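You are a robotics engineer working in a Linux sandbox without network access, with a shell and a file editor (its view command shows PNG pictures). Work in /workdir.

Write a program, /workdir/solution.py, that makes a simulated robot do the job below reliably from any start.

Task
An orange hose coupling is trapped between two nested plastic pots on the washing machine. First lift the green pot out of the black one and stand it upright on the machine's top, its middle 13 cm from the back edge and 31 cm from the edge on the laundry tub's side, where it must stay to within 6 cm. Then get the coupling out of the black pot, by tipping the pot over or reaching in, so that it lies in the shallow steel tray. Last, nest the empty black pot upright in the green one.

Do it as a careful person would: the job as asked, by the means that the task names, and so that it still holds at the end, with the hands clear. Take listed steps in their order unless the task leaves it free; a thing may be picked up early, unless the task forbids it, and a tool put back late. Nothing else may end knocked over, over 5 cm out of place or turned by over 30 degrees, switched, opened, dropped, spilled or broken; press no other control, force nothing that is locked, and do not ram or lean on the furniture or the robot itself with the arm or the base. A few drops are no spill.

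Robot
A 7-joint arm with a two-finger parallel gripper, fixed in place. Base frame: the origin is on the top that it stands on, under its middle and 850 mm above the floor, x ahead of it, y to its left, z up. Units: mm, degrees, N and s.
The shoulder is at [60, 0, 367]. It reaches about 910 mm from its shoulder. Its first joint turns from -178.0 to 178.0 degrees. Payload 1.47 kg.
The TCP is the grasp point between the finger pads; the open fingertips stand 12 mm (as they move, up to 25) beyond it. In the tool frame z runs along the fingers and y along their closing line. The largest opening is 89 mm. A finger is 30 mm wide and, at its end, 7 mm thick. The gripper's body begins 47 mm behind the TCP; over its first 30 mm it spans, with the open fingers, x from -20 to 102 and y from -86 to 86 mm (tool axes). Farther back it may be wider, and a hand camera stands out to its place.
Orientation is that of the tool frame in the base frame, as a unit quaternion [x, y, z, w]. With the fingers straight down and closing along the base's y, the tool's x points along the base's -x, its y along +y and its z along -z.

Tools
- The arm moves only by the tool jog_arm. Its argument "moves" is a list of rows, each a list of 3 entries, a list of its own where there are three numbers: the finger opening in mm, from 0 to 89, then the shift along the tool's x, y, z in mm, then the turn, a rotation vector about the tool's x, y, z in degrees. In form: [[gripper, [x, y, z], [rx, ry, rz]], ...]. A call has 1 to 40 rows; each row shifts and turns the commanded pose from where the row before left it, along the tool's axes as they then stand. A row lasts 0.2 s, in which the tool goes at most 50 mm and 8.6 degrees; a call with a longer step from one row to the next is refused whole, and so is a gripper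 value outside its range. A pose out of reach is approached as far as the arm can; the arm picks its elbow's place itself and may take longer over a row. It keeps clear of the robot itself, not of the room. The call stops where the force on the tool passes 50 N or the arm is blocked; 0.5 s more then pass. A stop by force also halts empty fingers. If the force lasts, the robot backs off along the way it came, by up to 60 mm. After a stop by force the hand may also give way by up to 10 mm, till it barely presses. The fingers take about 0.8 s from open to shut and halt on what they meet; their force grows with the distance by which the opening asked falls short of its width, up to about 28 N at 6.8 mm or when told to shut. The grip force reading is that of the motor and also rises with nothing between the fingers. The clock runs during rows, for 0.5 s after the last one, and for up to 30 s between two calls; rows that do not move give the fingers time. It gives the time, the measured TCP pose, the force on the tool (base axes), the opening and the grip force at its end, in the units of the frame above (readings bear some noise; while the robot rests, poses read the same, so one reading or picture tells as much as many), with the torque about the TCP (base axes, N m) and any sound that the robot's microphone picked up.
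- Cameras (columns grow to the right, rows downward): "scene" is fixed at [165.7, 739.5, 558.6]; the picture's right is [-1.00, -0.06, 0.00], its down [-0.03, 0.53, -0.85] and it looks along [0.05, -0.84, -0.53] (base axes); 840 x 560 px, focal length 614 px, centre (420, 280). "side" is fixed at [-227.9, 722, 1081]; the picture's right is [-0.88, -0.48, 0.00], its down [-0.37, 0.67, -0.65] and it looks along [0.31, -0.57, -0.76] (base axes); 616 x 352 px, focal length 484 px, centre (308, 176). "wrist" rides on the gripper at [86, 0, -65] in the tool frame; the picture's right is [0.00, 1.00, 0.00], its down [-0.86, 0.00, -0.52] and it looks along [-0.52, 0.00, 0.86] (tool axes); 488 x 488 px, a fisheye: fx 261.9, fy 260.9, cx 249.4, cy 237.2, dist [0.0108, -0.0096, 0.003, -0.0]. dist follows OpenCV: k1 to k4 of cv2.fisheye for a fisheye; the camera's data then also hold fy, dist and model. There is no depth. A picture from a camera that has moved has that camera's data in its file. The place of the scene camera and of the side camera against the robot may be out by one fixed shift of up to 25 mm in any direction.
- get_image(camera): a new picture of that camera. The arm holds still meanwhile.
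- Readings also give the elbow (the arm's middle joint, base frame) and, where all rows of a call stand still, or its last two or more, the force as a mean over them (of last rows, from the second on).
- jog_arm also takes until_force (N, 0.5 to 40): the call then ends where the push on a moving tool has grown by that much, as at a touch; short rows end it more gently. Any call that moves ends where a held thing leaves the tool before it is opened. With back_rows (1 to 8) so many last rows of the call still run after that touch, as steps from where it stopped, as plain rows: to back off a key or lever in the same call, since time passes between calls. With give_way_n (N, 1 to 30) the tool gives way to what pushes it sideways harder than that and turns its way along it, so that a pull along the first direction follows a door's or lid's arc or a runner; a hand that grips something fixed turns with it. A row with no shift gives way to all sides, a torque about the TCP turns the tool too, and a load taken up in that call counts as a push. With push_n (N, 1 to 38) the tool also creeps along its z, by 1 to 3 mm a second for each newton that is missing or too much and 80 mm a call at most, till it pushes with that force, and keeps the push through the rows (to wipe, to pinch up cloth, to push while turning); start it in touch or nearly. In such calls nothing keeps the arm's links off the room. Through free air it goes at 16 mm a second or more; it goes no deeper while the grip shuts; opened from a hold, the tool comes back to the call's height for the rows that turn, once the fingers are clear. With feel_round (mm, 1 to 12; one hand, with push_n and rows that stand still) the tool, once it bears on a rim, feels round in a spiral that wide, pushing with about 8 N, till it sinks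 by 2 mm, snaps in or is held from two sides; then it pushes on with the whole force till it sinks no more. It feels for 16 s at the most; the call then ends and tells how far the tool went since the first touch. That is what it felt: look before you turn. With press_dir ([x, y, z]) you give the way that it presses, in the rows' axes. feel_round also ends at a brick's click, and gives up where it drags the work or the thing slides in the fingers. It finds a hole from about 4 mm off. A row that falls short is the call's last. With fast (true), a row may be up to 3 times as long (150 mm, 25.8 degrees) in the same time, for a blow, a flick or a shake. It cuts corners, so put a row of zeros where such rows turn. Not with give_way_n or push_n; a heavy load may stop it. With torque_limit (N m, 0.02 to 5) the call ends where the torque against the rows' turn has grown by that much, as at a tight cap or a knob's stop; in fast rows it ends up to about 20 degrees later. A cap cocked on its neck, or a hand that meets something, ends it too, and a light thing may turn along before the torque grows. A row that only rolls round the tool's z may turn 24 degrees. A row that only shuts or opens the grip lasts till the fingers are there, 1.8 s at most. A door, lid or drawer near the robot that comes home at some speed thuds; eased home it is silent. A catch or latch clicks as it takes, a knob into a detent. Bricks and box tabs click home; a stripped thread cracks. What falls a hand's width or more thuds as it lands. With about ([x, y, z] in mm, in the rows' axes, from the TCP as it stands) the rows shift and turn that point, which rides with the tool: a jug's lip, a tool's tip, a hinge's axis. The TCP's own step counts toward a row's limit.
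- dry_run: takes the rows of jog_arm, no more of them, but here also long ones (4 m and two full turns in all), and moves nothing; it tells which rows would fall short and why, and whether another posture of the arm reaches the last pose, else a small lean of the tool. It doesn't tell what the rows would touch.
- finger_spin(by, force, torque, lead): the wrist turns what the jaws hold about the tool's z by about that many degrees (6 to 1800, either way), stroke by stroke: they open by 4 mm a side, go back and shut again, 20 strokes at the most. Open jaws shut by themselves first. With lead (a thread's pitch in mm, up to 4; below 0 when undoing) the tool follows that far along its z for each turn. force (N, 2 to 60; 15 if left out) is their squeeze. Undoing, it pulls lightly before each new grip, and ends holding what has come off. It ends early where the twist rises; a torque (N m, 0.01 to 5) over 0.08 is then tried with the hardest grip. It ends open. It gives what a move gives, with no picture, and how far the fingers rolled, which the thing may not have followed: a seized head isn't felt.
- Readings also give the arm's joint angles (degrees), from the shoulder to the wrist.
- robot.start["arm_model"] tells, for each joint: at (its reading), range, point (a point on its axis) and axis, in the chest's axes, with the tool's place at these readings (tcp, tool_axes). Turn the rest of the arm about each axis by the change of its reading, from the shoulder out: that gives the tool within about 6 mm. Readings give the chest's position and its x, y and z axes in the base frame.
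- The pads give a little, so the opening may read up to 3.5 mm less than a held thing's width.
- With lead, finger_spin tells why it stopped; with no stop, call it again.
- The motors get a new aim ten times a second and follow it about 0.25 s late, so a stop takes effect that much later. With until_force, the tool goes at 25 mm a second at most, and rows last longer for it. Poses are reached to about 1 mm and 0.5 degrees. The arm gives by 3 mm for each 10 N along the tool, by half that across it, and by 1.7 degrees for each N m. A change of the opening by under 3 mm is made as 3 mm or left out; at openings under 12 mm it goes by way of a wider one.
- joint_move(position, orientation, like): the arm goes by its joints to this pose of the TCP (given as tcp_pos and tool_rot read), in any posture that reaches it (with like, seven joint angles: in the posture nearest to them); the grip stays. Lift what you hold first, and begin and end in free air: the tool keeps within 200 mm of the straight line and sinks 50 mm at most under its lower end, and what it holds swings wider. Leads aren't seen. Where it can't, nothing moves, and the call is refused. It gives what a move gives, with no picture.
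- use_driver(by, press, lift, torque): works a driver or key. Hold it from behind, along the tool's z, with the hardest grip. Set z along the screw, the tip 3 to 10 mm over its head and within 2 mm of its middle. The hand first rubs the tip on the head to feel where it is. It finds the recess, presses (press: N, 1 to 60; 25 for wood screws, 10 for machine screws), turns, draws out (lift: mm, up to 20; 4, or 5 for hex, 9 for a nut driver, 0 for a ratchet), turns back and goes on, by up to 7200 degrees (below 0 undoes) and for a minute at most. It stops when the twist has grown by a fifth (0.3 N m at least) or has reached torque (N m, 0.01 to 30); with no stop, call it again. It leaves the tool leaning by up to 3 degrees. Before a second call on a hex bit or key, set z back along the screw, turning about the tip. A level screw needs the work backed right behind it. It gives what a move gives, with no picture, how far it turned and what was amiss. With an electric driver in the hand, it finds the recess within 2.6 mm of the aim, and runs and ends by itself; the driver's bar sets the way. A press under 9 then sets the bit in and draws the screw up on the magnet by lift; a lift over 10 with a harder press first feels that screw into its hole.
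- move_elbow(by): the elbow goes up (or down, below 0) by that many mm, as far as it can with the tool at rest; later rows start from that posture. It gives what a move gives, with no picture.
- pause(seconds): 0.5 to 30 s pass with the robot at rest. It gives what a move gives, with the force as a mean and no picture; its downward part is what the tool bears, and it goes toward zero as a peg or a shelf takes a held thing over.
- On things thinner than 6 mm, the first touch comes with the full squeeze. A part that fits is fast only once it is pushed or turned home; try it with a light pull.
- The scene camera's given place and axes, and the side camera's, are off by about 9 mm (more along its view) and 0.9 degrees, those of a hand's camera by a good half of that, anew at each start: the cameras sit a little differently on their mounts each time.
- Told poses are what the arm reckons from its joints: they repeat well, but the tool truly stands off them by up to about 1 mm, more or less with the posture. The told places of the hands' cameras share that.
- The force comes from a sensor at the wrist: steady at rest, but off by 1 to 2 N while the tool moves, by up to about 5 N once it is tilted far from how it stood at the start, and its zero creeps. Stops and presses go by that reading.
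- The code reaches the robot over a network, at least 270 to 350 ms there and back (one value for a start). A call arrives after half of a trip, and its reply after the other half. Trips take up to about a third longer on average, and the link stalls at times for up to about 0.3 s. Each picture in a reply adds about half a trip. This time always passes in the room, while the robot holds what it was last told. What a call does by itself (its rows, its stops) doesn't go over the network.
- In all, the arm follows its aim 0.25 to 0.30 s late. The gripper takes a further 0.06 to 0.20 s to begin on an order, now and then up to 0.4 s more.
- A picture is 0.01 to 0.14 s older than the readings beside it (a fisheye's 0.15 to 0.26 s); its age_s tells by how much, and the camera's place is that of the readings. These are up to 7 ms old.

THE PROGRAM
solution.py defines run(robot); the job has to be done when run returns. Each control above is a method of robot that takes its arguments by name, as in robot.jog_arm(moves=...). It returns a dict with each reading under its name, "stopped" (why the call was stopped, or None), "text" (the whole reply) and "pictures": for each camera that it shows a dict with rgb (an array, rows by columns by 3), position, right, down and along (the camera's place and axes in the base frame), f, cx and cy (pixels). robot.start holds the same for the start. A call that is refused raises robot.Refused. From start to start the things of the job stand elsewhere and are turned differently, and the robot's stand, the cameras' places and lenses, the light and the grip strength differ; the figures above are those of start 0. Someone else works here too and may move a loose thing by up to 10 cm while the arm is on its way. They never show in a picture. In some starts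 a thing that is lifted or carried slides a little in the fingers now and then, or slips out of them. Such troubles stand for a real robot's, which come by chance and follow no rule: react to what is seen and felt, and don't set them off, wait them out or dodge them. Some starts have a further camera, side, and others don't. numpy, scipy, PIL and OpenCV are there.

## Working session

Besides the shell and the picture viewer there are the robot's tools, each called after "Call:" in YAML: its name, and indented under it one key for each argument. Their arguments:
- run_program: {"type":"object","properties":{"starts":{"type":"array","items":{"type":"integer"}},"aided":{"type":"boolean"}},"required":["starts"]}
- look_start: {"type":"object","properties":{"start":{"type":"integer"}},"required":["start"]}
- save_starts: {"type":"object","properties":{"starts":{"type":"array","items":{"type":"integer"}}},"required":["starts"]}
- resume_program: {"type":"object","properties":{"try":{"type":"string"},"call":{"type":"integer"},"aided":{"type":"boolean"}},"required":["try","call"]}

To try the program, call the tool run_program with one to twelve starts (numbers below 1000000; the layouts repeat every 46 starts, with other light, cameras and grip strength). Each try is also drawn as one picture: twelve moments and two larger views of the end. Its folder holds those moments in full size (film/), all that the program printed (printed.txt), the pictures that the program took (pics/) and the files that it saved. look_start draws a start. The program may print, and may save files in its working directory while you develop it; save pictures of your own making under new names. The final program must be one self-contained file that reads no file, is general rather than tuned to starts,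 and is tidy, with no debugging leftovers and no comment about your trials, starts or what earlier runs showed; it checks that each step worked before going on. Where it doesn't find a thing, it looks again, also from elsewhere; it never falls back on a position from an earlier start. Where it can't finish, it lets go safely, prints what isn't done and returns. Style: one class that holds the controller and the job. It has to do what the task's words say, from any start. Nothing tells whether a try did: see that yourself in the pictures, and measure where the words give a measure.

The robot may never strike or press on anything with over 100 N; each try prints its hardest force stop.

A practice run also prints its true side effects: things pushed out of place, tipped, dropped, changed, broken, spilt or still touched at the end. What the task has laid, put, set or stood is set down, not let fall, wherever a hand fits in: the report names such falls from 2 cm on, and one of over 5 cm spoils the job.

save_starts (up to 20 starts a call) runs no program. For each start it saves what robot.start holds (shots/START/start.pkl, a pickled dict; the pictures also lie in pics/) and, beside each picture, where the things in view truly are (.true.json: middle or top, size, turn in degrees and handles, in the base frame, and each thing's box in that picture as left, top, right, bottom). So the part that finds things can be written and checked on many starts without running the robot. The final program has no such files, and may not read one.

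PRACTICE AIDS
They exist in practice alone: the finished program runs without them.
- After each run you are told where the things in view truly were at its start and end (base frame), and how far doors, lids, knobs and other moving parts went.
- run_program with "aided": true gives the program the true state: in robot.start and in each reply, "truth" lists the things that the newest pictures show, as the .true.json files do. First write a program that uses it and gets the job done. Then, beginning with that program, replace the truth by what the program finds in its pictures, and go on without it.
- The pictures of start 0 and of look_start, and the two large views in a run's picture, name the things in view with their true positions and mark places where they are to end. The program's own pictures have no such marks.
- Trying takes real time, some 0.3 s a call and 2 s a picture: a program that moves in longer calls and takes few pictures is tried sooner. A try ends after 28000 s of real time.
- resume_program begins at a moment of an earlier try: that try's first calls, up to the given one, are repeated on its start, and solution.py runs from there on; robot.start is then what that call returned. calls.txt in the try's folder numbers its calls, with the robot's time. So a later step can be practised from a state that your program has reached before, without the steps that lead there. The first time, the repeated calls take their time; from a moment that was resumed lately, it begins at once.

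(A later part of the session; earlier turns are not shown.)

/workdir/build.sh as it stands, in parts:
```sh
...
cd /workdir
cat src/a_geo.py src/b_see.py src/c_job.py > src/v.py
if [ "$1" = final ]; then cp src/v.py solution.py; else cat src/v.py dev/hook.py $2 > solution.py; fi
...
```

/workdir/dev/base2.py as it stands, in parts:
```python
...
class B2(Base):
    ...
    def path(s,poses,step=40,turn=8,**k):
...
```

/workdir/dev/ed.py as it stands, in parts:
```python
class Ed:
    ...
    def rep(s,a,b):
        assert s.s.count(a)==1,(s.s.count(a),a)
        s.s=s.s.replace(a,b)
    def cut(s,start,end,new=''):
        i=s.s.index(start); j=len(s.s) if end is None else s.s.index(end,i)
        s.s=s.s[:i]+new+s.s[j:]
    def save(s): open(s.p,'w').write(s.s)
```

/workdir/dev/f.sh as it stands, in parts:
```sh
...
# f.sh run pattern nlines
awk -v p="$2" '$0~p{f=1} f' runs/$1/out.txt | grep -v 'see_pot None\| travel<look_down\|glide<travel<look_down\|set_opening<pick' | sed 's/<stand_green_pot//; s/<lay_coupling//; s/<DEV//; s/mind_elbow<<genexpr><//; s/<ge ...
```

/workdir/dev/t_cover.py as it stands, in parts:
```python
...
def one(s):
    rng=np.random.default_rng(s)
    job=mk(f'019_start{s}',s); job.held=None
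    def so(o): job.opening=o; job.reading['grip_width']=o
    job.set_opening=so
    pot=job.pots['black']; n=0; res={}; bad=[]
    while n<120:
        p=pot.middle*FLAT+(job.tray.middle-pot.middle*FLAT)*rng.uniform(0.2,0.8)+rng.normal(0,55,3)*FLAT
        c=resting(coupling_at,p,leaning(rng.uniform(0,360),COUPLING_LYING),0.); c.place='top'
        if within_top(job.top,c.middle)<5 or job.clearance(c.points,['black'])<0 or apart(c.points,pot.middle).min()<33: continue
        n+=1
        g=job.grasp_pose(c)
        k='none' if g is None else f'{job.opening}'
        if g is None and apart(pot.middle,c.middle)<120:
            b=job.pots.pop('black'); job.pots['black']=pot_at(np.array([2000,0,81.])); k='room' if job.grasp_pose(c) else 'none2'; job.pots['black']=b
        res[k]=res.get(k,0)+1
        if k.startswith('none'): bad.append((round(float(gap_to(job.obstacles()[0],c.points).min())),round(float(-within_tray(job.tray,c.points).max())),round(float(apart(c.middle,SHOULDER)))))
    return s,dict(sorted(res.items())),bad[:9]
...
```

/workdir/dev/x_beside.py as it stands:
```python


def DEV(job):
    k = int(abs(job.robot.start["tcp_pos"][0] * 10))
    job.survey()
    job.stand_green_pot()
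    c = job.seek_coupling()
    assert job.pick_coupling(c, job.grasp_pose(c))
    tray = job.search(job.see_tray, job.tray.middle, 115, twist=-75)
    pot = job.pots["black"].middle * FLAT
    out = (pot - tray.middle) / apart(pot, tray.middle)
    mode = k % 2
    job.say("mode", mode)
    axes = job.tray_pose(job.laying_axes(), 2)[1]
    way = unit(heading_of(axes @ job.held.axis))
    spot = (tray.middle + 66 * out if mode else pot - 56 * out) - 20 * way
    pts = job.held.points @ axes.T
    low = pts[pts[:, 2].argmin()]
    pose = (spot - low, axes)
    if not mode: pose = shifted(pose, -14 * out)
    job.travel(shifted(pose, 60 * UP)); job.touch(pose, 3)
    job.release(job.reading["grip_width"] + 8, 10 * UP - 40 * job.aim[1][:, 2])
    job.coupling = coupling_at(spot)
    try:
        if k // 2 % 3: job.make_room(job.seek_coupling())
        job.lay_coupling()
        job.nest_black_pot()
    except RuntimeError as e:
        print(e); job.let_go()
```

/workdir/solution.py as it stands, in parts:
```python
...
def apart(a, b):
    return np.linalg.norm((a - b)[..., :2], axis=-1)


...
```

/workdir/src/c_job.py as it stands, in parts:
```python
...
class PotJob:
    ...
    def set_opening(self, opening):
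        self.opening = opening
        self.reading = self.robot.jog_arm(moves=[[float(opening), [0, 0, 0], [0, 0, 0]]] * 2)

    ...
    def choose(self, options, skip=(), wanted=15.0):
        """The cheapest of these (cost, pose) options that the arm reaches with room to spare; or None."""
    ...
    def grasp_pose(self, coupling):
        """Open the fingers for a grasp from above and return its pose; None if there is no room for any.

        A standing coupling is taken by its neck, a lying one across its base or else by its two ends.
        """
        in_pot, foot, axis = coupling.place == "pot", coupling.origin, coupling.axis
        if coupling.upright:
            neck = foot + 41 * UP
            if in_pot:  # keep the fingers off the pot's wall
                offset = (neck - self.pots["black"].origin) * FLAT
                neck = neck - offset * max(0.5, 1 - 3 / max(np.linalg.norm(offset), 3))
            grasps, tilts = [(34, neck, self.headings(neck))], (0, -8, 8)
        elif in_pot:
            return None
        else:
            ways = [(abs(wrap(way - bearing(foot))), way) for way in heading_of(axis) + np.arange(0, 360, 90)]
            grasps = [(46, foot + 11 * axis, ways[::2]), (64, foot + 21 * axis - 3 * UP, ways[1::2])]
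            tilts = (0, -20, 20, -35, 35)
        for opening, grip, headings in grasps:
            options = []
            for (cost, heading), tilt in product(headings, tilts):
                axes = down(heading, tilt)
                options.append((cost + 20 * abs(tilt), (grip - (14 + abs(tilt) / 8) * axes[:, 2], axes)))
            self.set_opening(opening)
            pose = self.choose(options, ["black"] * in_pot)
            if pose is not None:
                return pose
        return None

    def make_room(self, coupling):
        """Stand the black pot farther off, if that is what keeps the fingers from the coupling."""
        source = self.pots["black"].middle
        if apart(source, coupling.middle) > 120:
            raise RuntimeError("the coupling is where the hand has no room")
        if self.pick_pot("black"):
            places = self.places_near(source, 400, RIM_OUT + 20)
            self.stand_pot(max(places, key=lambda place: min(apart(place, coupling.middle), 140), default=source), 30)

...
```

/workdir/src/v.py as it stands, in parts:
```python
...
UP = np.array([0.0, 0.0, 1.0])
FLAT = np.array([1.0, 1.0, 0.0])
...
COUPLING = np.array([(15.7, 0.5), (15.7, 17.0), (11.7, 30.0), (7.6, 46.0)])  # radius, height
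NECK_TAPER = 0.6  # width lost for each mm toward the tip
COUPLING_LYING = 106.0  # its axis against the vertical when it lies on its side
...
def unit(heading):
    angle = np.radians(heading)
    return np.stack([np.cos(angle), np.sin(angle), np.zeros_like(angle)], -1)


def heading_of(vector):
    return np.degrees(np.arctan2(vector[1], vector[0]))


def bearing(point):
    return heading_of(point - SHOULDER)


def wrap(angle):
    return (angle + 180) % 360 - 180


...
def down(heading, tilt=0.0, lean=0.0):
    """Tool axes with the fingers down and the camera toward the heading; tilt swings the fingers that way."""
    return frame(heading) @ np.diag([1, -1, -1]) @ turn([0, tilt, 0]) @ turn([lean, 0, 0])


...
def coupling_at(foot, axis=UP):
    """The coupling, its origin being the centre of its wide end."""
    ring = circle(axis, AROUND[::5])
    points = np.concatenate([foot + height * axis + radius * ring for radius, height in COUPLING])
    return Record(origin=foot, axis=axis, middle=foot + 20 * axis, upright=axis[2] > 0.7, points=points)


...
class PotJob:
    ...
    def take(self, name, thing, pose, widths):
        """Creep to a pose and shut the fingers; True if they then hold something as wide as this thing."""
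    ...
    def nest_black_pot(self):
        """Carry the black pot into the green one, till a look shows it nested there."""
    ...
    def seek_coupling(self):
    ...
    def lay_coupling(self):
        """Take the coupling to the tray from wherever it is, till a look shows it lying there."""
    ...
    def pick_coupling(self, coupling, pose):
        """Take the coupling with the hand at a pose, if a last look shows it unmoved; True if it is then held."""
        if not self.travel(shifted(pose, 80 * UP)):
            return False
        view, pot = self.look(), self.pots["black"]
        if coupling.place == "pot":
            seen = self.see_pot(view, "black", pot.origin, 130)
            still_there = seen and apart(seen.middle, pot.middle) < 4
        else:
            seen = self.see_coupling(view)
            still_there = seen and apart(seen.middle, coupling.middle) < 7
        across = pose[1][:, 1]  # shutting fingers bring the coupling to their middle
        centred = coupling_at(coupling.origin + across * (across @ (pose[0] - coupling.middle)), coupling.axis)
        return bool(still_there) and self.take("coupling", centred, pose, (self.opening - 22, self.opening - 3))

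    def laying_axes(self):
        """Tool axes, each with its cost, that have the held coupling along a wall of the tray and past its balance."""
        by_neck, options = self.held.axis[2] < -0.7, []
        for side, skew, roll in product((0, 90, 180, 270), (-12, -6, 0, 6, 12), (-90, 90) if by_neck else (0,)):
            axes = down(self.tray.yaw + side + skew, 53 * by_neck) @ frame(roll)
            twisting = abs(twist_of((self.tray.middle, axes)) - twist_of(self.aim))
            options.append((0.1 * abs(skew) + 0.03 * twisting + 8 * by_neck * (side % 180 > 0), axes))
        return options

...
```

```bash
cd /workdir && sed -i "s/job.clearance(c.points,\['black'\])<0/job.clearance(c.points*FLAT+5*UP,['black'])<0/" dev/t_cover.py && python dev/t_cover.py && python - <<'EOF'
import sys; sys.path.insert(0,'dev')
from ed import Ed
e=Ed('c_job.py')
e.cut('        in_pot, foot, axis = coupling.place == "pot", coupling.origin, coupling.axis','    def make_room(','''        in_pot, foot, axis = coupling.place == "pot", coupling.origin, coupling.axis
        if coupling.upright:
            neck = foot + 41 * UP
            if in_pot:  # keep the fingers off the pot's wall
                offset = (neck - self.pots["black"].origin) * FLAT
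                neck = neck - offset * max(0.5, 1 - 3 / max(np.linalg.norm(offset), 3))
            grasps, tilts, shifts = [(34, neck, self.headings(neck))], (0, -8, 8), (0,)
        elif in_pot:
            return None
        else:
            def ways(first_way, skews):
                return [(10 * abs(skew) + abs(wrap(way - bearing(foot))), way + skew)
                        for way, skew in product(heading_of(axis) + first_way + np.array([0, 180]), skews)]

            base, middle = foot + 11 * axis, foot + 21 * axis - 3 * UP
            grasps = [(46, base, ways(0, [0])), (64, middle, ways(90, [0])), (46, base, ways(0, [-40, -20, 20, 40]))]
            tilts, shifts = (0, -20, 20, -35, 35), (0, -8, 8)
        for opening, grip, headings in grasps:
            options = []
            for (cost, heading), tilt, shift in product(headings, tilts, shifts):
                axes = down(heading, tilt)
                place = grip + shift * unit(heading) - (14 + abs(tilt) / 8) * axes[:, 2]
                options.append((cost + 20 * (abs(tilt) + abs(shift)), (place, axes)))
            self.set_opening(opening)
            pose = self.choose(options, ["black"] * in_pot)
            if pose is not None:
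                return pose
        return None

''')
e.save()
EOF
./build.sh && python dev/t_cover.py
```

```text
0 {'46': 40, '64': 15, 'none': 40, 'none2': 5, 'room': 20} [(110, 3, 205), (74, 7, 239), (166, -43, 295), (201, -23, 329), (134, -43, 252), (112, -23, 250), (113, -24, 257), (148, -2, 317), (133, -6, 287)]
15 {'46': 37, '64': 13, 'none': 51, 'room': 19} [(161, -33, 307), (115, -42, 245), (200, 6, 323), (2, 111, 99), (135, -11, 260), (96, -18, 266), (54, -8, 194), (118, -8, 236), (95, -18, 229)]
29 {'46': 42, '64': 14, 'none': 41, 'none2': 2, 'room': 21} [(137, -30, 242), (136, -25, 239), (96, -2, 208), (184, -10, 312), (166, -32, 279), (144, -35, 247), (225, 2, 349), (222, -19, 319), (219, -33, 323)]
25 {'46': 51, '64': 14, 'none': 38, 'none2': 1, 'room': 16} [(200, 1, 374), (227, -39, 386), (257, -43, 398), (165, -14, 315), (190, -24, 340), (191, -43, 326), (151, -3, 314), (178, -21, 327), (187, -25, 343)]
1327 solution.py
0 {'46': 62, '64': 21, 'none': 27, 'none2': 4, 'room': 6} [(166, -43, 295), (201, -23, 329), (134, -43, 252), (112, -23, 250), (113, -24, 257), (108, -18, 219), (0, 148, 220), (154, -43, 282), (164, -11, 319)]
15 {'46': 61, '64': 18, 'none': 34, 'room': 7} [(161, -33, 307), (115, -42, 245), (2, 111, 99), (135, -11, 260), (96, -18, 266), (118, -8, 236), (95, -18, 229), (80, -37, 244), (150, -40, 282)]
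29 {'46': 64, '64': 17, 'none': 31, 'room': 8} [(137, -30, 242), (136, -25, 239), (166, -32, 279), (144, -35, 247), (222, -19, 319), (219, -33, 323), (169, -36, 269), (149, -27, 265), (158, -10, 285)]
25 {'46': 78, '64': 18, 'none': 20, 'room': 4} [(227, -39, 386), (257, -43, 398), (165, -14, 315), (190, -24, 340), (191, -43, 326), (187, -25, 343), (258, -32, 387), (223, -32, 383), (186, -27, 340)]
```

```bash
cd /workdir && sed -i "s/\['black'\])<0 /['black'])<0.01 /" dev/t_cover.py && python dev/t_cover.py
```

```text
0 {'46': 79, '64': 32, 'room': 9} []
15 {'46': 80, '64': 26, 'none': 2, 'room': 12} [(2, 111, 99), (132, 2, 253)]
29 {'46': 88, '64': 23, 'room': 9} []
25 {'46': 90, '64': 25, 'room': 5} []
```

```bash
cd /workdir && python - <<'EOF'
import sys; sys.path.insert(0,'dev')
from ed import Ed
e=Ed('c_job.py')
e.cut("        across = pose[1][:, 1]  # shutting fingers","    def laying_axes(",'''        if not still_there:
            return False
        across, axis = pose[1][:, 1], coupling.axis  # shutting fingers centre the coupling and square it to their pads
        along = across @ axis
        axis = across * np.sign(along) if abs(along) > 0.8 else (axis - along * across) / np.sqrt(1 - along ** 2)
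        foot = coupling.middle + across * (across @ (pose[0] - coupling.middle)) - COUPLING_MIDDLE * axis
        return self.take("coupling", coupling_at(foot, axis), pose, (self.opening - 22, self.opening - 3))

''')
e.save()
e=Ed('a_geo.py')
e.rep("middle=foot + 20 * axis,","middle=foot + COUPLING_MIDDLE * axis,")
e.rep("NECK_TAPER = 0.6","COUPLING_MIDDLE = 20.0\nNECK_TAPER = 0.6")
e.save()
s=open('dev/x_beside.py').read()
s=s.replace("    try:\n        if k // 2 % 3: job.make_room(job.seek_coupling())\n        job.lay_coupling()\n        job.nest_black_pot()","""    choose, n = job.choose, [0]
    def forced(options, *a, **kw):
        if _tb.extract_stack()[-2].name == 'grasp_pose' and len(options) in (30, 120):
            if len(options) == 30: return None
            options = [o for o in options if o[0] > 400 * (k // 2 % 2)and abs((o[1][1][:, 1] @ job.coupling.axis)) > 0.5 * (k // 2 % 2)]
        return choose(options, *a, **kw)
    job.choose = forced
    try:
        job.lay_coupling()""")
s=s.replace("tray.middle + 66 * out if mode","tray.middle + 78 * out if mode")
open('dev/x_skew.py','w').write(s)
EOF
./build.sh dev dev/x_skew.py; awk 'length>120' src/v.py
```

```text
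1366 solution.py
```

Call:
run_program:
  starts: [0,14,1,8]
  aided: true

```text
start 0: the program ran to its end; ended at 196 s after 82 calls; force stops 0; side effects: none; picture: runs/024_start0/film.png
truly, at the start (base frame, mm): plastic pot middle [173.0, 252.0, 93.0], turned -135.0 degrees; washing machine top top [180.0, -67.0, 0.0], turned -135.0 degrees; parts tray middle [300.0, 110.0, 11.0], turned -135.0 degrees; plastic pot middle [172.0, 252.0, 41.0], turned -135.0 degrees; sponge middle [413.0, -3.0, 16.0]; tap spout middle [759.0, 273.0, 280.0], turned to 0.0 degrees (shut 0.0, open 60.0); hex nut middle [304.0, 108.0, 8.0], turned -115.0 degrees; hex nut middle [317.0, 142.0, 8.0], turned -135.0 degrees; hex nut middle [269.0, 94.0, 8.0], turned -95.0 degrees; cold tap middle [770.0, 173.0, 81.0], turned to 0.0 degrees (shut 0.0, open 85.0)
truly, at the end (base frame, mm): plastic pot middle [284.0, -177.0, 41.0], turned 137.0 degrees; washing machine top top [180.0, -67.0, 0.0], turned -135.0 degrees; hose coupling middle [313.0, 117.0, 17.0], turned 34.0 degrees; parts tray middle [300.0, 110.0, 11.0], turned -135.0 degrees; plastic pot middle [172.0, 252.0, 41.0], turned -135.0 degrees; hex nut middle [269.0, 94.0, 8.0], turned -95.0 degrees; hex nut middle [319.0, 144.0, 8.0], turned -135.0 degrees; hex nut middle [302.0, 89.0, 8.0], turned -135.0 degrees; washing machine soap drawer middle [172.0, 204.0, -80.0], slid to 0.0 (shut 0.0, open 200.0); sponge middle [413.0, -3.0, 16.0]; washing machine program dial middle [-21.0, 141.0, -73.0], turned to 0.0 degrees (shut 0.0, open 315.0)
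truly, parts that move: tap spout turns from 0 (shut) to 60 (open) degrees: 0 at the start, 0 to 0 on the way, 0 at the end; cold tap turns from 0 (shut) to 85 (open) degrees: 0 at the start, 0 to 0 on the way, 0 at the end; washing machine soap drawer slides from 0 (shut) to 200 (open) mm: 0 at the start, 0 to 0 on the way, 0 at the end; washing machine program dial turns from 0 (shut) to 315 (open) degrees: 0 at the start, 0 to 0 on the way, 0 at the end

start 14: the program ran to its end; ended at 283 s after 115 calls; force stops 0; side effects: none; picture: runs/024_start14/film.png
truly, at the start (base frame, mm): plastic pot middle [267.0, 238.0, 93.0], turned -135.0 degrees; washing machine top top [251.0, 4.0, 0.0], turned -135.0 degrees; parts tray middle [394.0, 97.0, 11.0], turned -135.0 degrees; plastic pot middle [267.0, 238.0, 41.0], turned -135.0 degrees; hand towel middle [280.0, -271.0, 447.0], its own corners [[359.0, -188.0, 332.0], [195.0, -338.0, 339.0], [210.0, -353.0, 332.0], [367.0, -198.0, 339.0]], 6% lying open; hex nut middle [363.0, 81.0, 8.0], turned -95.0 degrees; sponge middle [507.0, -16.0, 16.0]; hex nut middle [398.0, 94.0, 8.0], turned -115.0 degrees
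truly, at the end (base frame, mm): plastic pot middle [340.0, -107.0, 41.0], turned 155.0 degrees; washing machine top top [251.0, 4.0, 0.0], turned -135.0 degrees; hose coupling middle [402.0, 66.0, 19.0], turned -56.0 degrees; parts tray middle [394.0, 97.0, 11.0], turned -135.0 degrees; plastic pot middle [266.0, 239.0, 41.0], turned -135.0 degrees; hex nut middle [363.0, 81.0, 8.0], turned -95.0 degrees; hex nut middle [398.0, 95.0, 8.0], turned -114.0 degrees; hex nut middle [411.0, 129.0, 8.0], turned -135.0 degrees; sponge middle [507.0, -16.0, 16.0]; washing machine soap drawer middle [242.0, 275.0, -80.0], slid to 0.0 (shut 0.0, open 200.0); washing machine program dial middle [50.0, 212.0, -73.0], turned to 0.0 degrees (shut 0.0, open 315.0); hand towel middle [280.0, -271.0, 447.0], its own corners [[359.0, -188.0, 332.0], [195.0, -338.0, 339.0], [210.0, -353.0, 332.0], [367.0, -198.0, 339.0]], 6% lying open
truly, parts that move: washing machine soap drawer slides from 0 (shut) to 200 (open) mm: 0 at the start, 0 to 0 on the way, 0 at the end; washing machine program dial turns from 0 (shut) to 315 (open) degrees: 0 at the start, 0 to 0 on the way, 0 at the end; cold tap turns from 0 (shut) to 85 (open) degrees: 0 at the start, 0 to 0 on the way, 0 at the end

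start 1: the program ran to its end; ended at 236 s after 104 calls; force stops 0; side effects: none; picture: runs/024_start1/film.png
truly, at the start (base frame, mm): plastic pot middle [186.0, 228.0, 93.0], turned -135.0 degrees; washing machine top top [180.0, 4.0, 0.0], turned -135.0 degrees; parts tray middle [313.0, 87.0, 11.0], turned -135.0 degrees; plastic pot middle [186.0, 228.0, 41.0], turned -135.0 degrees; hex nut middle [283.0, 71.0, 8.0], turned -95.0 degrees; hex nut middle [317.0, 84.0, 8.0], turned -115.0 degrees; hex nut middle [331.0, 119.0, 8.0], turned -135.0 degrees; sponge middle [426.0, -26.0, 16.0]; washing machine program dial middle [-21.0, 212.0, -73.0], turned to 0.0 degrees (shut 0.0, open 315.0); washing machine soap drawer middle [172.0, 275.0, -80.0], slid to 0.0 (shut 0.0, open 200.0); hand towel middle [209.0, -272.0, 447.0], its own corners [[287.0, -186.0, 334.0], [123.0, -336.0, 339.0], [137.0, -352.0, 332.0], [294.0, -200.0, 338.0]], 6% lying open
truly, at the end (base frame, mm): plastic pot middle [270.0, -107.0, 41.0], turned 137.0 degrees; washing machine top top [180.0, 4.0, 0.0], turned -135.0 degrees; hose coupling middle [311.0, 106.0, 21.0], turned 93.0 degrees; parts tray middle [313.0, 87.0, 11.0], turned -135.0 degrees; plastic pot middle [187.0, 305.0, 41.0], turned -130.0 degrees; hex nut middle [331.0, 119.0, 8.0], turned -135.0 degrees; hex nut middle [283.0, 71.0, 8.0], turned -95.0 degrees; hex nut middle [318.0, 84.0, 8.0], turned -115.0 degrees; washing machine soap drawer middle [172.0, 275.0, -80.0], slid to 0.0 (shut 0.0, open 200.0); sponge middle [426.0, -26.0, 16.0]; washing machine program dial middle [-21.0, 212.0, -73.0], turned to 0.0 degrees (shut 0.0, open 315.0)
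truly, parts that move: washing machine program dial turns from 0 (shut) to 315 (open) degrees: 0 at the start, 0 to 0 on the way, 0 at the end; washing machine soap drawer slides from 0 (shut) to 200 (open) mm: 0 at the start, 0 to 0 on the way, 0 at the end

start 8: the program crashed; ended at 123 s after 50 calls; force stops 0; side effects: hose coupling is still touched; picture: runs/024_start8/film.png
truly, at the start (base frame, mm): plastic pot middle [206.0, 288.0, 93.0], turned -135.0 degrees; washing machine top top [216.0, -32.0, 0.0], turned -135.0 degrees; parts tray middle [334.0, 147.0, 11.0], turned -135.0 degrees; plastic pot middle [206.0, 289.0, 41.0], turned -135.0 degrees; tap spout middle [795.0, 308.0, 280.0], turned to 0.0 degrees (shut 0.0, open 60.0); hex nut middle [351.0, 179.0, 8.0], turned -135.0 degrees; hex nut middle [338.0, 144.0, 8.0], turned -115.0 degrees; hex nut middle [303.0, 131.0, 8.0], turned -95.0 degrees
truly, at the end (base frame, mm): plastic pot middle [312.0, -143.0, 41.0], turned 133.0 degrees; washing machine top top [216.0, -32.0, 0.0], turned -135.0 degrees; hose coupling middle [206.0, 287.0, 29.0], turned -89.0 degrees; parts tray middle [334.0, 147.0, 11.0], turned -135.0 degrees; plastic pot middle [208.0, 288.0, 41.0], turned -135.0 degrees; washing machine soap drawer middle [207.0, 239.0, -80.0], slid to 0.0 (shut 0.0, open 200.0); hex nut middle [351.0, 179.0, 8.0], turned -135.0 degrees; hex nut middle [303.0, 131.0, 8.0], turned -95.0 degrees; hex nut middle [338.0, 144.0, 8.0], turned -115.0 degrees; washing machine program dial middle [15.0, 176.0, -73.0], turned to 0.0 degrees (shut 0.0, open 315.0); sponge middle [447.0, 34.0, 16.0]; washing machine power button middle [-89.0, 61.0, -89.0],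 slid to -0.0 (shut 0.0, open 2.0)
truly, parts that move: tap spout turns from 0 (shut) to 60 (open) degrees: 0 at the start, 0 to 0 on the way, 0 at the end; washing machine soap drawer slides from 0 (shut) to 200 (open) mm: 0 at the start, 0 to 0 on the way, 0 at the end; washing machine program dial turns from 0 (shut) to 315 (open) degrees: 0 at the start, 0 to 0 on the way, 0 at the end; washing machine power button slides from 0 (shut) to 2 (open) mm: -0 at the start, -0 to -0 on the way, -0 at the end
Traceback (most recent call last):
  File "solution.py", line 1329, in run
    (DEV if 'DEV' in globals() else PotJob.run)(job)
    ~~~~~~~~~~~~~~~~~~~~~~~~~~~~~~~~~~~~~~~~~~~^^^^^
  File "solution.py", line 1346, in DEV
    axes = job.tray_pose(job.laying_axes(), 2)[1]
                         ~~~~~~~~~~~~~~~^^
  File "solution.py", line 1215, in laying_axes
    by_neck, options = self.held.axis[2] < -0.7, []
                       ^^^^^^^^^^^^^^
AttributeError: 'NoneType' object has no attribute 'axis'
```

```bash
cd /workdir && for s in 0 14 1; do echo == $s; awk '/# mode/{f=1} f' runs/024_start$s/out.txt | grep -E "see_coupling|set_opening<take|touch<take|touch<put_in|release<put|PIC.*put_in_tray<lay.*|blocked|left the|REFUSED|joi " | grep -v look_down | sed 's/<lay_coupling//; s/<DEV//; s/stopped in row/STOP/; s/(plas,[^)]*),\?//g; s/(part,[^)]*),\?//' | cut -c1-95 | head -24; done
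```

```text
== 0
  # see_coupling top [252.0,163.7,13.6] up=False 0.4
  # see_coupling top [246.6,161.7,13.6] up=False 1.5
170 jog touch<take<pick_coupling [235,156,30] F[0,0,0] w45.6 [47,19,-11,171,-19,-10,54] 
172 jog set_opening<take<pick_coupling [234,156,30] F[0,0,0] w36.0 [48,19,-11,171,-19,-10,54] 
PIC15 put_in_tray [(hose,[308,126,62],89),]
189 jog touch<put_in_tray [290,136,37] F[1,0,1] w30.4 [30,18,-5,166,-20,-4,90] STOP 13: the for
191 jog set_opening<release<put_in_tray [290,136,37] F[0,0,0] w37.9 [29,18,-4,166,-20,-4,90] 
193 jog release<put_in_tray [290,136,87] F[0,0,-1] w37.9 [10,1,20,170,-2,9,76] 
  # see_coupling tray [313.1,117.7,16.6] up=False 0.2
== 14
  # see_coupling top [344.7,160.9,13.6] up=False 0.6
  # see_coupling top [342.4,162.2,13.6] up=False 1.1
171 jog touch<take<pick_coupling [336,155,36] F[0,0,0] w45.7 [28,21,0,158,-1,1,31] STOP 20: the
173 jog set_opening<take<pick_coupling [336,155,36] F[0,0,0] w37.4 [28,21,0,158,-1,1,31] 
  # see_coupling top [280.1,141.2,22.5] up=True 0.5
  # see_coupling top [280.9,141.6,22.5] up=True 0.2
  # see_coupling top [280.2,139.7,22.5] up=True 0.5
218 jog touch<take<pick_coupling [280,141,54] F[0,0,0] w33.8 [37,12,0,168,15,0,-41] 
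220 jog set_opening<take<pick_coupling [280,141,54] F[0,0,0] w0.0 [37,12,0,168,15,0,-41] 
222 jog set_opening<take<pick_coupling [280,141,54] F[0,0,0] w33.8 [37,12,0,168,15,0,-41] 
  # see_coupling top [253.9,81.1,22.5] up=True 0.5
  # see_coupling top [254.6,81.8,22.5] up=True 0.2
  # see_coupling top [252.1,81.4,22.5] up=True 0.4
251 jog touch<take<pick_coupling [257,83,53] F[0,0,0] w33.8 [32,8,-6,172,9,9,-6] 
252 jog set_opening<take<pick_coupling [257,83,53] F[0,0,0] w25.9 [32,8,-6,172,9,8,-6] 
PIC22 put_in_tray [(hose,[390,60,69],53),]
272 jog touch<put_in_tray [408,78,46] F[0,0,1] w25.9 [37,52,-17,101,-2,80,72] STOP 14: the forc
273 jog set_opening<release<put_in_tray [408,78,46] F[0,0,0] w33.8 [37,52,-17,101,-2,80,72] 
275 jog release<put_in_tray [433,98,81] F[0,0,0] w33.8 [37,51,-17,94,-2,87,72] 
  # see_coupling tray [400.7,65.6,16.6] up=False 0.5
== 1
  # see_coupling top [243.0,179.5,13.6] up=False 0.5
  # see_coupling top [242.6,179.5,13.6] up=False 0.4
168 jog touch<take<pick_pot<make_room [150,248,84] F[0,0,0] w36.0 [15,6,53,164,-49,21,55] 
169 jog set_opening<take<pick_pot<make_room [150,248,84] F[0,0,0] w9.2 [15,6,53,164,-49,21,55] 
  # see_coupling top [243.7,179.1,13.6] up=False 0.7
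  # see_coupling top [241.1,178.2,13.6] up=False 0.9
211 jog touch<take<pick_coupling [235,171,31] F[0,0,0] w46.1 [50,22,-21,163,-67,-8,73] 
212 jog set_opening<take<pick_coupling [236,172,31] F[0,0,1] w34.0 [50,22,-21,163,-67,-8,73] 
PIC19 put_in_tray [(hose,[323,105,60],106),]
229 jog touch<put_in_tray [315,109,44] F[0,0,0] w34.0 [14,16,0,164,-35,0,93] STOP 10: the force
231 jog set_opening<release<put_in_tray [314,109,44] F[0,0,0] w42.5 [14,16,0,164,-35,0,93] 
232 jog release<put_in_tray [315,110,94] F[0,0,0] w42.5 [-11,0,34,168,-1,12,68] 
  # see_coupling tray [310.8,106.4,16.6] up=False 0.6
```

```bash
cd /workdir && awk '/^173 jog/{f=1} f' runs/024_start14/out.txt | sed 's/<lay_coupling//; s/<DEV//; s/stopped in row/STOP/; s/(plas,[^)]*),\?//g; s/(part,[^)]*),\?//; s/<genexpr><glide<//' | grep -v see_pot | cut -c1-110 | head -34
```

```text
173 jog set_opening<take<pick_coupling [336,155,36] F[0,0,0] w37.4 [28,21,0,158,-1,1,31] 
174 jog take<pick_coupling [336,155,51] F[0,0,0] w37.4 [28,17,1,159,-1,4,31] 
176 jog rise_to<travel<look_down_on<search [335,154,81] F[0,0,0] w24.5 [28,9,1,160,0,11,30] STOP 2: the held t
178 jog rise_to<travel<look_down_on<search [335,154,200] F[0,0,0] w0.0 [27,-18,2,158,1,39,29] 
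180 joi swing_to<travel<look_down_on<search [351,166,200] F[0,0,0] w0.0 [29,-13,1,154,0,39,89] 
181 jog travel<look_down_on<search<put_in_tray [351,166,115] F[0,0,0] w0.0 [28,3,1,156,-1,20,89] 
PIC14 look_down_on<search<put_in_tray [(hose,[283,142,23],0),]
186 jog rise_to<travel<look_down_on<search [351,166,135] F[0,-1,0] w0.0 [28,-1,1,157,0,24,89] 
188 jog travel<look_down_on [311,149,135] F[0,-1,0] w0.0 [32,-9,-1,165,-1,24,42] 
190 jog travel<look_down_on [276,133,150] F[0,0,0] w0.0 [39,-21,-9,172,-7,29,5] 
PIC15 look_down_on<search<seek_coupling [(hose,[283,142,23],0),]
  # see_coupling top [280.1,141.2,22.5] up=True 0.5
198 jog travel<look_down_on [247,170,150] F[0,0,0] w0.0 [38,-21,6,172,4,29,51] 
200 jog travel<look_down_on [221,195,150] F[0,0,0] w0.0 [37,-22,17,172,13,30,84] 
PIC16 look_down_on<search<seek_coupling [(hose,[283,142,23],0),]
  # see_coupling top [280.9,141.6,22.5] up=True 0.2
207 jog set_opening<grasp_pose [221,194,150] F[0,0,0] w33.8 [37,-22,17,172,13,30,84] 
210 jog travel<pick_coupling [256,168,141] F[0,0,0] w33.8 [40,-17,1,171,1,26,24] 
213 jog travel<pick_coupling [281,141,134] F[0,0,0] w33.8 [42,-14,-12,171,-7,24,-25] 
PIC17 pick_coupling [(hose,[283,142,23],0),]
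  # see_coupling top [280.2,139.7,22.5] up=True 0.5
218 jog touch<take<pick_coupling [280,141,54] F[0,0,0] w33.8 [37,12,0,168,15,0,-41] 
220 jog set_opening<take<pick_coupling [280,141,54] F[0,0,0] w0.0 [37,12,0,168,15,0,-41] 
222 jog set_opening<take<pick_coupling [280,141,54] F[0,0,0] w33.8 [37,12,0,168,15,0,-41] 
224 jog take<pick_coupling [280,141,133] F[0,0,0] w33.8 [48,-15,-19,171,-12,24,-22] 
226 jog travel<look_down_on [297,98,142] F[0,0,0] w33.8 [45,-20,-28,171,-20,28,-52] 
228 jog travel<look_down_on [304,63,149] F[0,0,0] w33.8 [42,-24,-36,171,-27,31,-75] 
PIC18 look_down_on<search<seek_coupling [(hose,[256,82,23],0),]
  # see_coupling top [253.9,81.1,22.5] up=True 0.5
234 jog travel<look_down_on [285,7,209] F[0,0,0] w33.8 [31,-50,-35,172,-32,57,-87] 
PIC19 look_down_on<search<seek_coupling [(hose,[256,82,23],0),]
  # see_coupling top [254.6,81.8,22.5] up=True 0.2
240 jog set_opening<grasp_pose [285,7,209] F[0,0,0] w33.8 [31,-50,-35,172,-32,57,-87] 
243 jog travel<pick_coupling [272,52,167] F[1,0,0] w33.8 [30,-33,-18,175,-20,42,-32] 
```

```bash
cd /workdir && python - <<'EOF'
import sys; sys.path.insert(0,'dev')
from ed import Ed
e=Ed('c_job.py')
e.cut('''            base, middle = foot + 11 * axis, foot + 21 * axis - 3 * UP''','''        for opening, grip, headings in grasps:''','''            base, middle = foot + 11 * axis, foot + 21 * axis - 3 * UP
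            grasps = [(46, base, ways(0, [0])), (64, middle, ways(90, [0]))]
            tilts, shifts = (0, -20, 20, -35, 35), (0, -8, 8)
            if not self.beside_black_pot(coupling):  # a skew grip holds poorly, so the pot had better give way
                grasps.append((46, base, ways(0, [-40, -20, 20, 40])))
''')
e.rep('''    def make_room(self, coupling):
''','''    def beside_black_pot(self, coupling):
        return apart(self.pots["black"].middle, coupling.middle) < 110

    def make_room(self, coupling):
''')
e.rep('''        if apart(source, coupling.middle) > 120:
''','''        if not self.beside_black_pot(coupling):
''')
e.save()
EOF
./build.sh final; awk 'length>120' solution.py; sed -n '/def lay_coupling/,/def laying_axes/p' solution.py; grep -n "say\|DEV\|pickle\|open(" solution.py
```

```text
1295 solution.py
    def lay_coupling(self):
        """Take the coupling to the tray from wherever it is, till a look shows it lying there."""
        for _ in range(10):
            coupling = self.seek_coupling()
            if coupling.place == "tray" and not coupling.upright:
                return
            pose = self.grasp_pose(coupling)
            if pose is None and coupling.place == "pot":
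                self.pour_coupling()
            elif pose is None:
                self.make_room(coupling)
            elif self.pick_coupling(coupling, pose):
                self.put_in_tray()
        raise RuntimeError("the coupling would not stay in the fingers or in the tray")

    def grasp_pose(self, coupling):
        """Open the fingers for a grasp from above and return its pose; None if there is no room for any.

        A standing coupling is taken by its neck, a lying one across its base or else by its two ends.
        """
        in_pot, foot, axis = coupling.place == "pot", coupling.origin, coupling.axis
        if coupling.upright:
            neck = foot + 41 * UP
            if in_pot:  # keep the fingers off the pot's wall
                offset = (neck - self.pots["black"].origin) * FLAT
                neck = neck - offset * max(0.5, 1 - 3 / max(np.linalg.norm(offset), 3))
            grasps, tilts, shifts = [(34, neck, self.headings(neck))], (0, -8, 8), (0,)
        elif in_pot:
            return None
        else:
            def ways(first_way, skews):
                return [(10 * abs(skew) + abs(wrap(way - bearing(foot))), way + skew)
                        for way, skew in product(heading_of(axis) + first_way + np.array([0, 180]), skews)]

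            base, middle = foot + 11 * axis, foot + 21 * axis - 3 * UP
            grasps = [(46, base, ways(0, [0])), (64, middle, ways(90, [0]))]
            tilts, shifts = (0, -20, 20, -35, 35), (0, -8, 8)
            if not self.beside_black_pot(coupling):  # a skew grip holds poorly, so the pot had better give way
                grasps.append((46, base, ways(0, [-40, -20, 20, 40])))
        for opening, grip, headings in grasps:
            options = []
            for (cost, heading), tilt, shift in product(headings, tilts, shifts):
                axes = down(heading, tilt)
                place = grip + shift * unit(heading) - (14 + abs(tilt) / 8) * axes[:, 2]
                options.append((cost + 20 * (abs(tilt) + abs(shift)), (place, axes)))
            self.set_opening(opening)
            pose = self.choose(options, ["black"] * in_pot)
            if pose is not None:
                return pose
        return None

    def beside_black_pot(self, coupling):
        return apart(self.pots["black"].middle, coupling.middle) < 110

    def make_room(self, coupling):
        """Stand the black pot farther off, if that is what keeps the fingers from the coupling."""
        source = self.pots["black"].middle
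        if not self.beside_black_pot(coupling):
            raise RuntimeError("the coupling is where the hand has no room")
        if self.pick_pot("black"):
            places = self.places_near(source, 400, RIM_OUT + 20)
            self.stand_pot(max(places, key=lambda place: min(apart(place, coupling.middle), 140), default=source), 30)

    def pick_coupling(self, coupling, pose):
        """Take the coupling with the hand at a pose, if a last look shows it unmoved; True if it is then held."""
        if not self.travel(shifted(pose, 80 * UP)):
            return False
        view, pot = self.look(), self.pots["black"]
        if coupling.place == "pot":
            seen = self.see_pot(view, "black", pot.origin, 130)
            still_there = seen and apart(seen.middle, pot.middle) < 4
        else:
            seen = self.see_coupling(view)
            still_there = seen and apart(seen.middle, coupling.middle) < 7
        if not still_there:
            return False
        across, axis = pose[1][:, 1], coupling.axis  # shutting fingers centre the coupling and square it to their pads
        along = across @ axis
        axis = across * np.sign(along) if abs(along) > 0.8 else (axis - along * across) / np.sqrt(1 - along ** 2)
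        foot = coupling.middle + across * (across @ (pose[0] - coupling.middle)) - COUPLING_MIDDLE * axis
        return self.take("coupling", coupling_at(foot, axis), pose, (self.opening - 22, self.opening - 3))

    def laying_axes(self):
```

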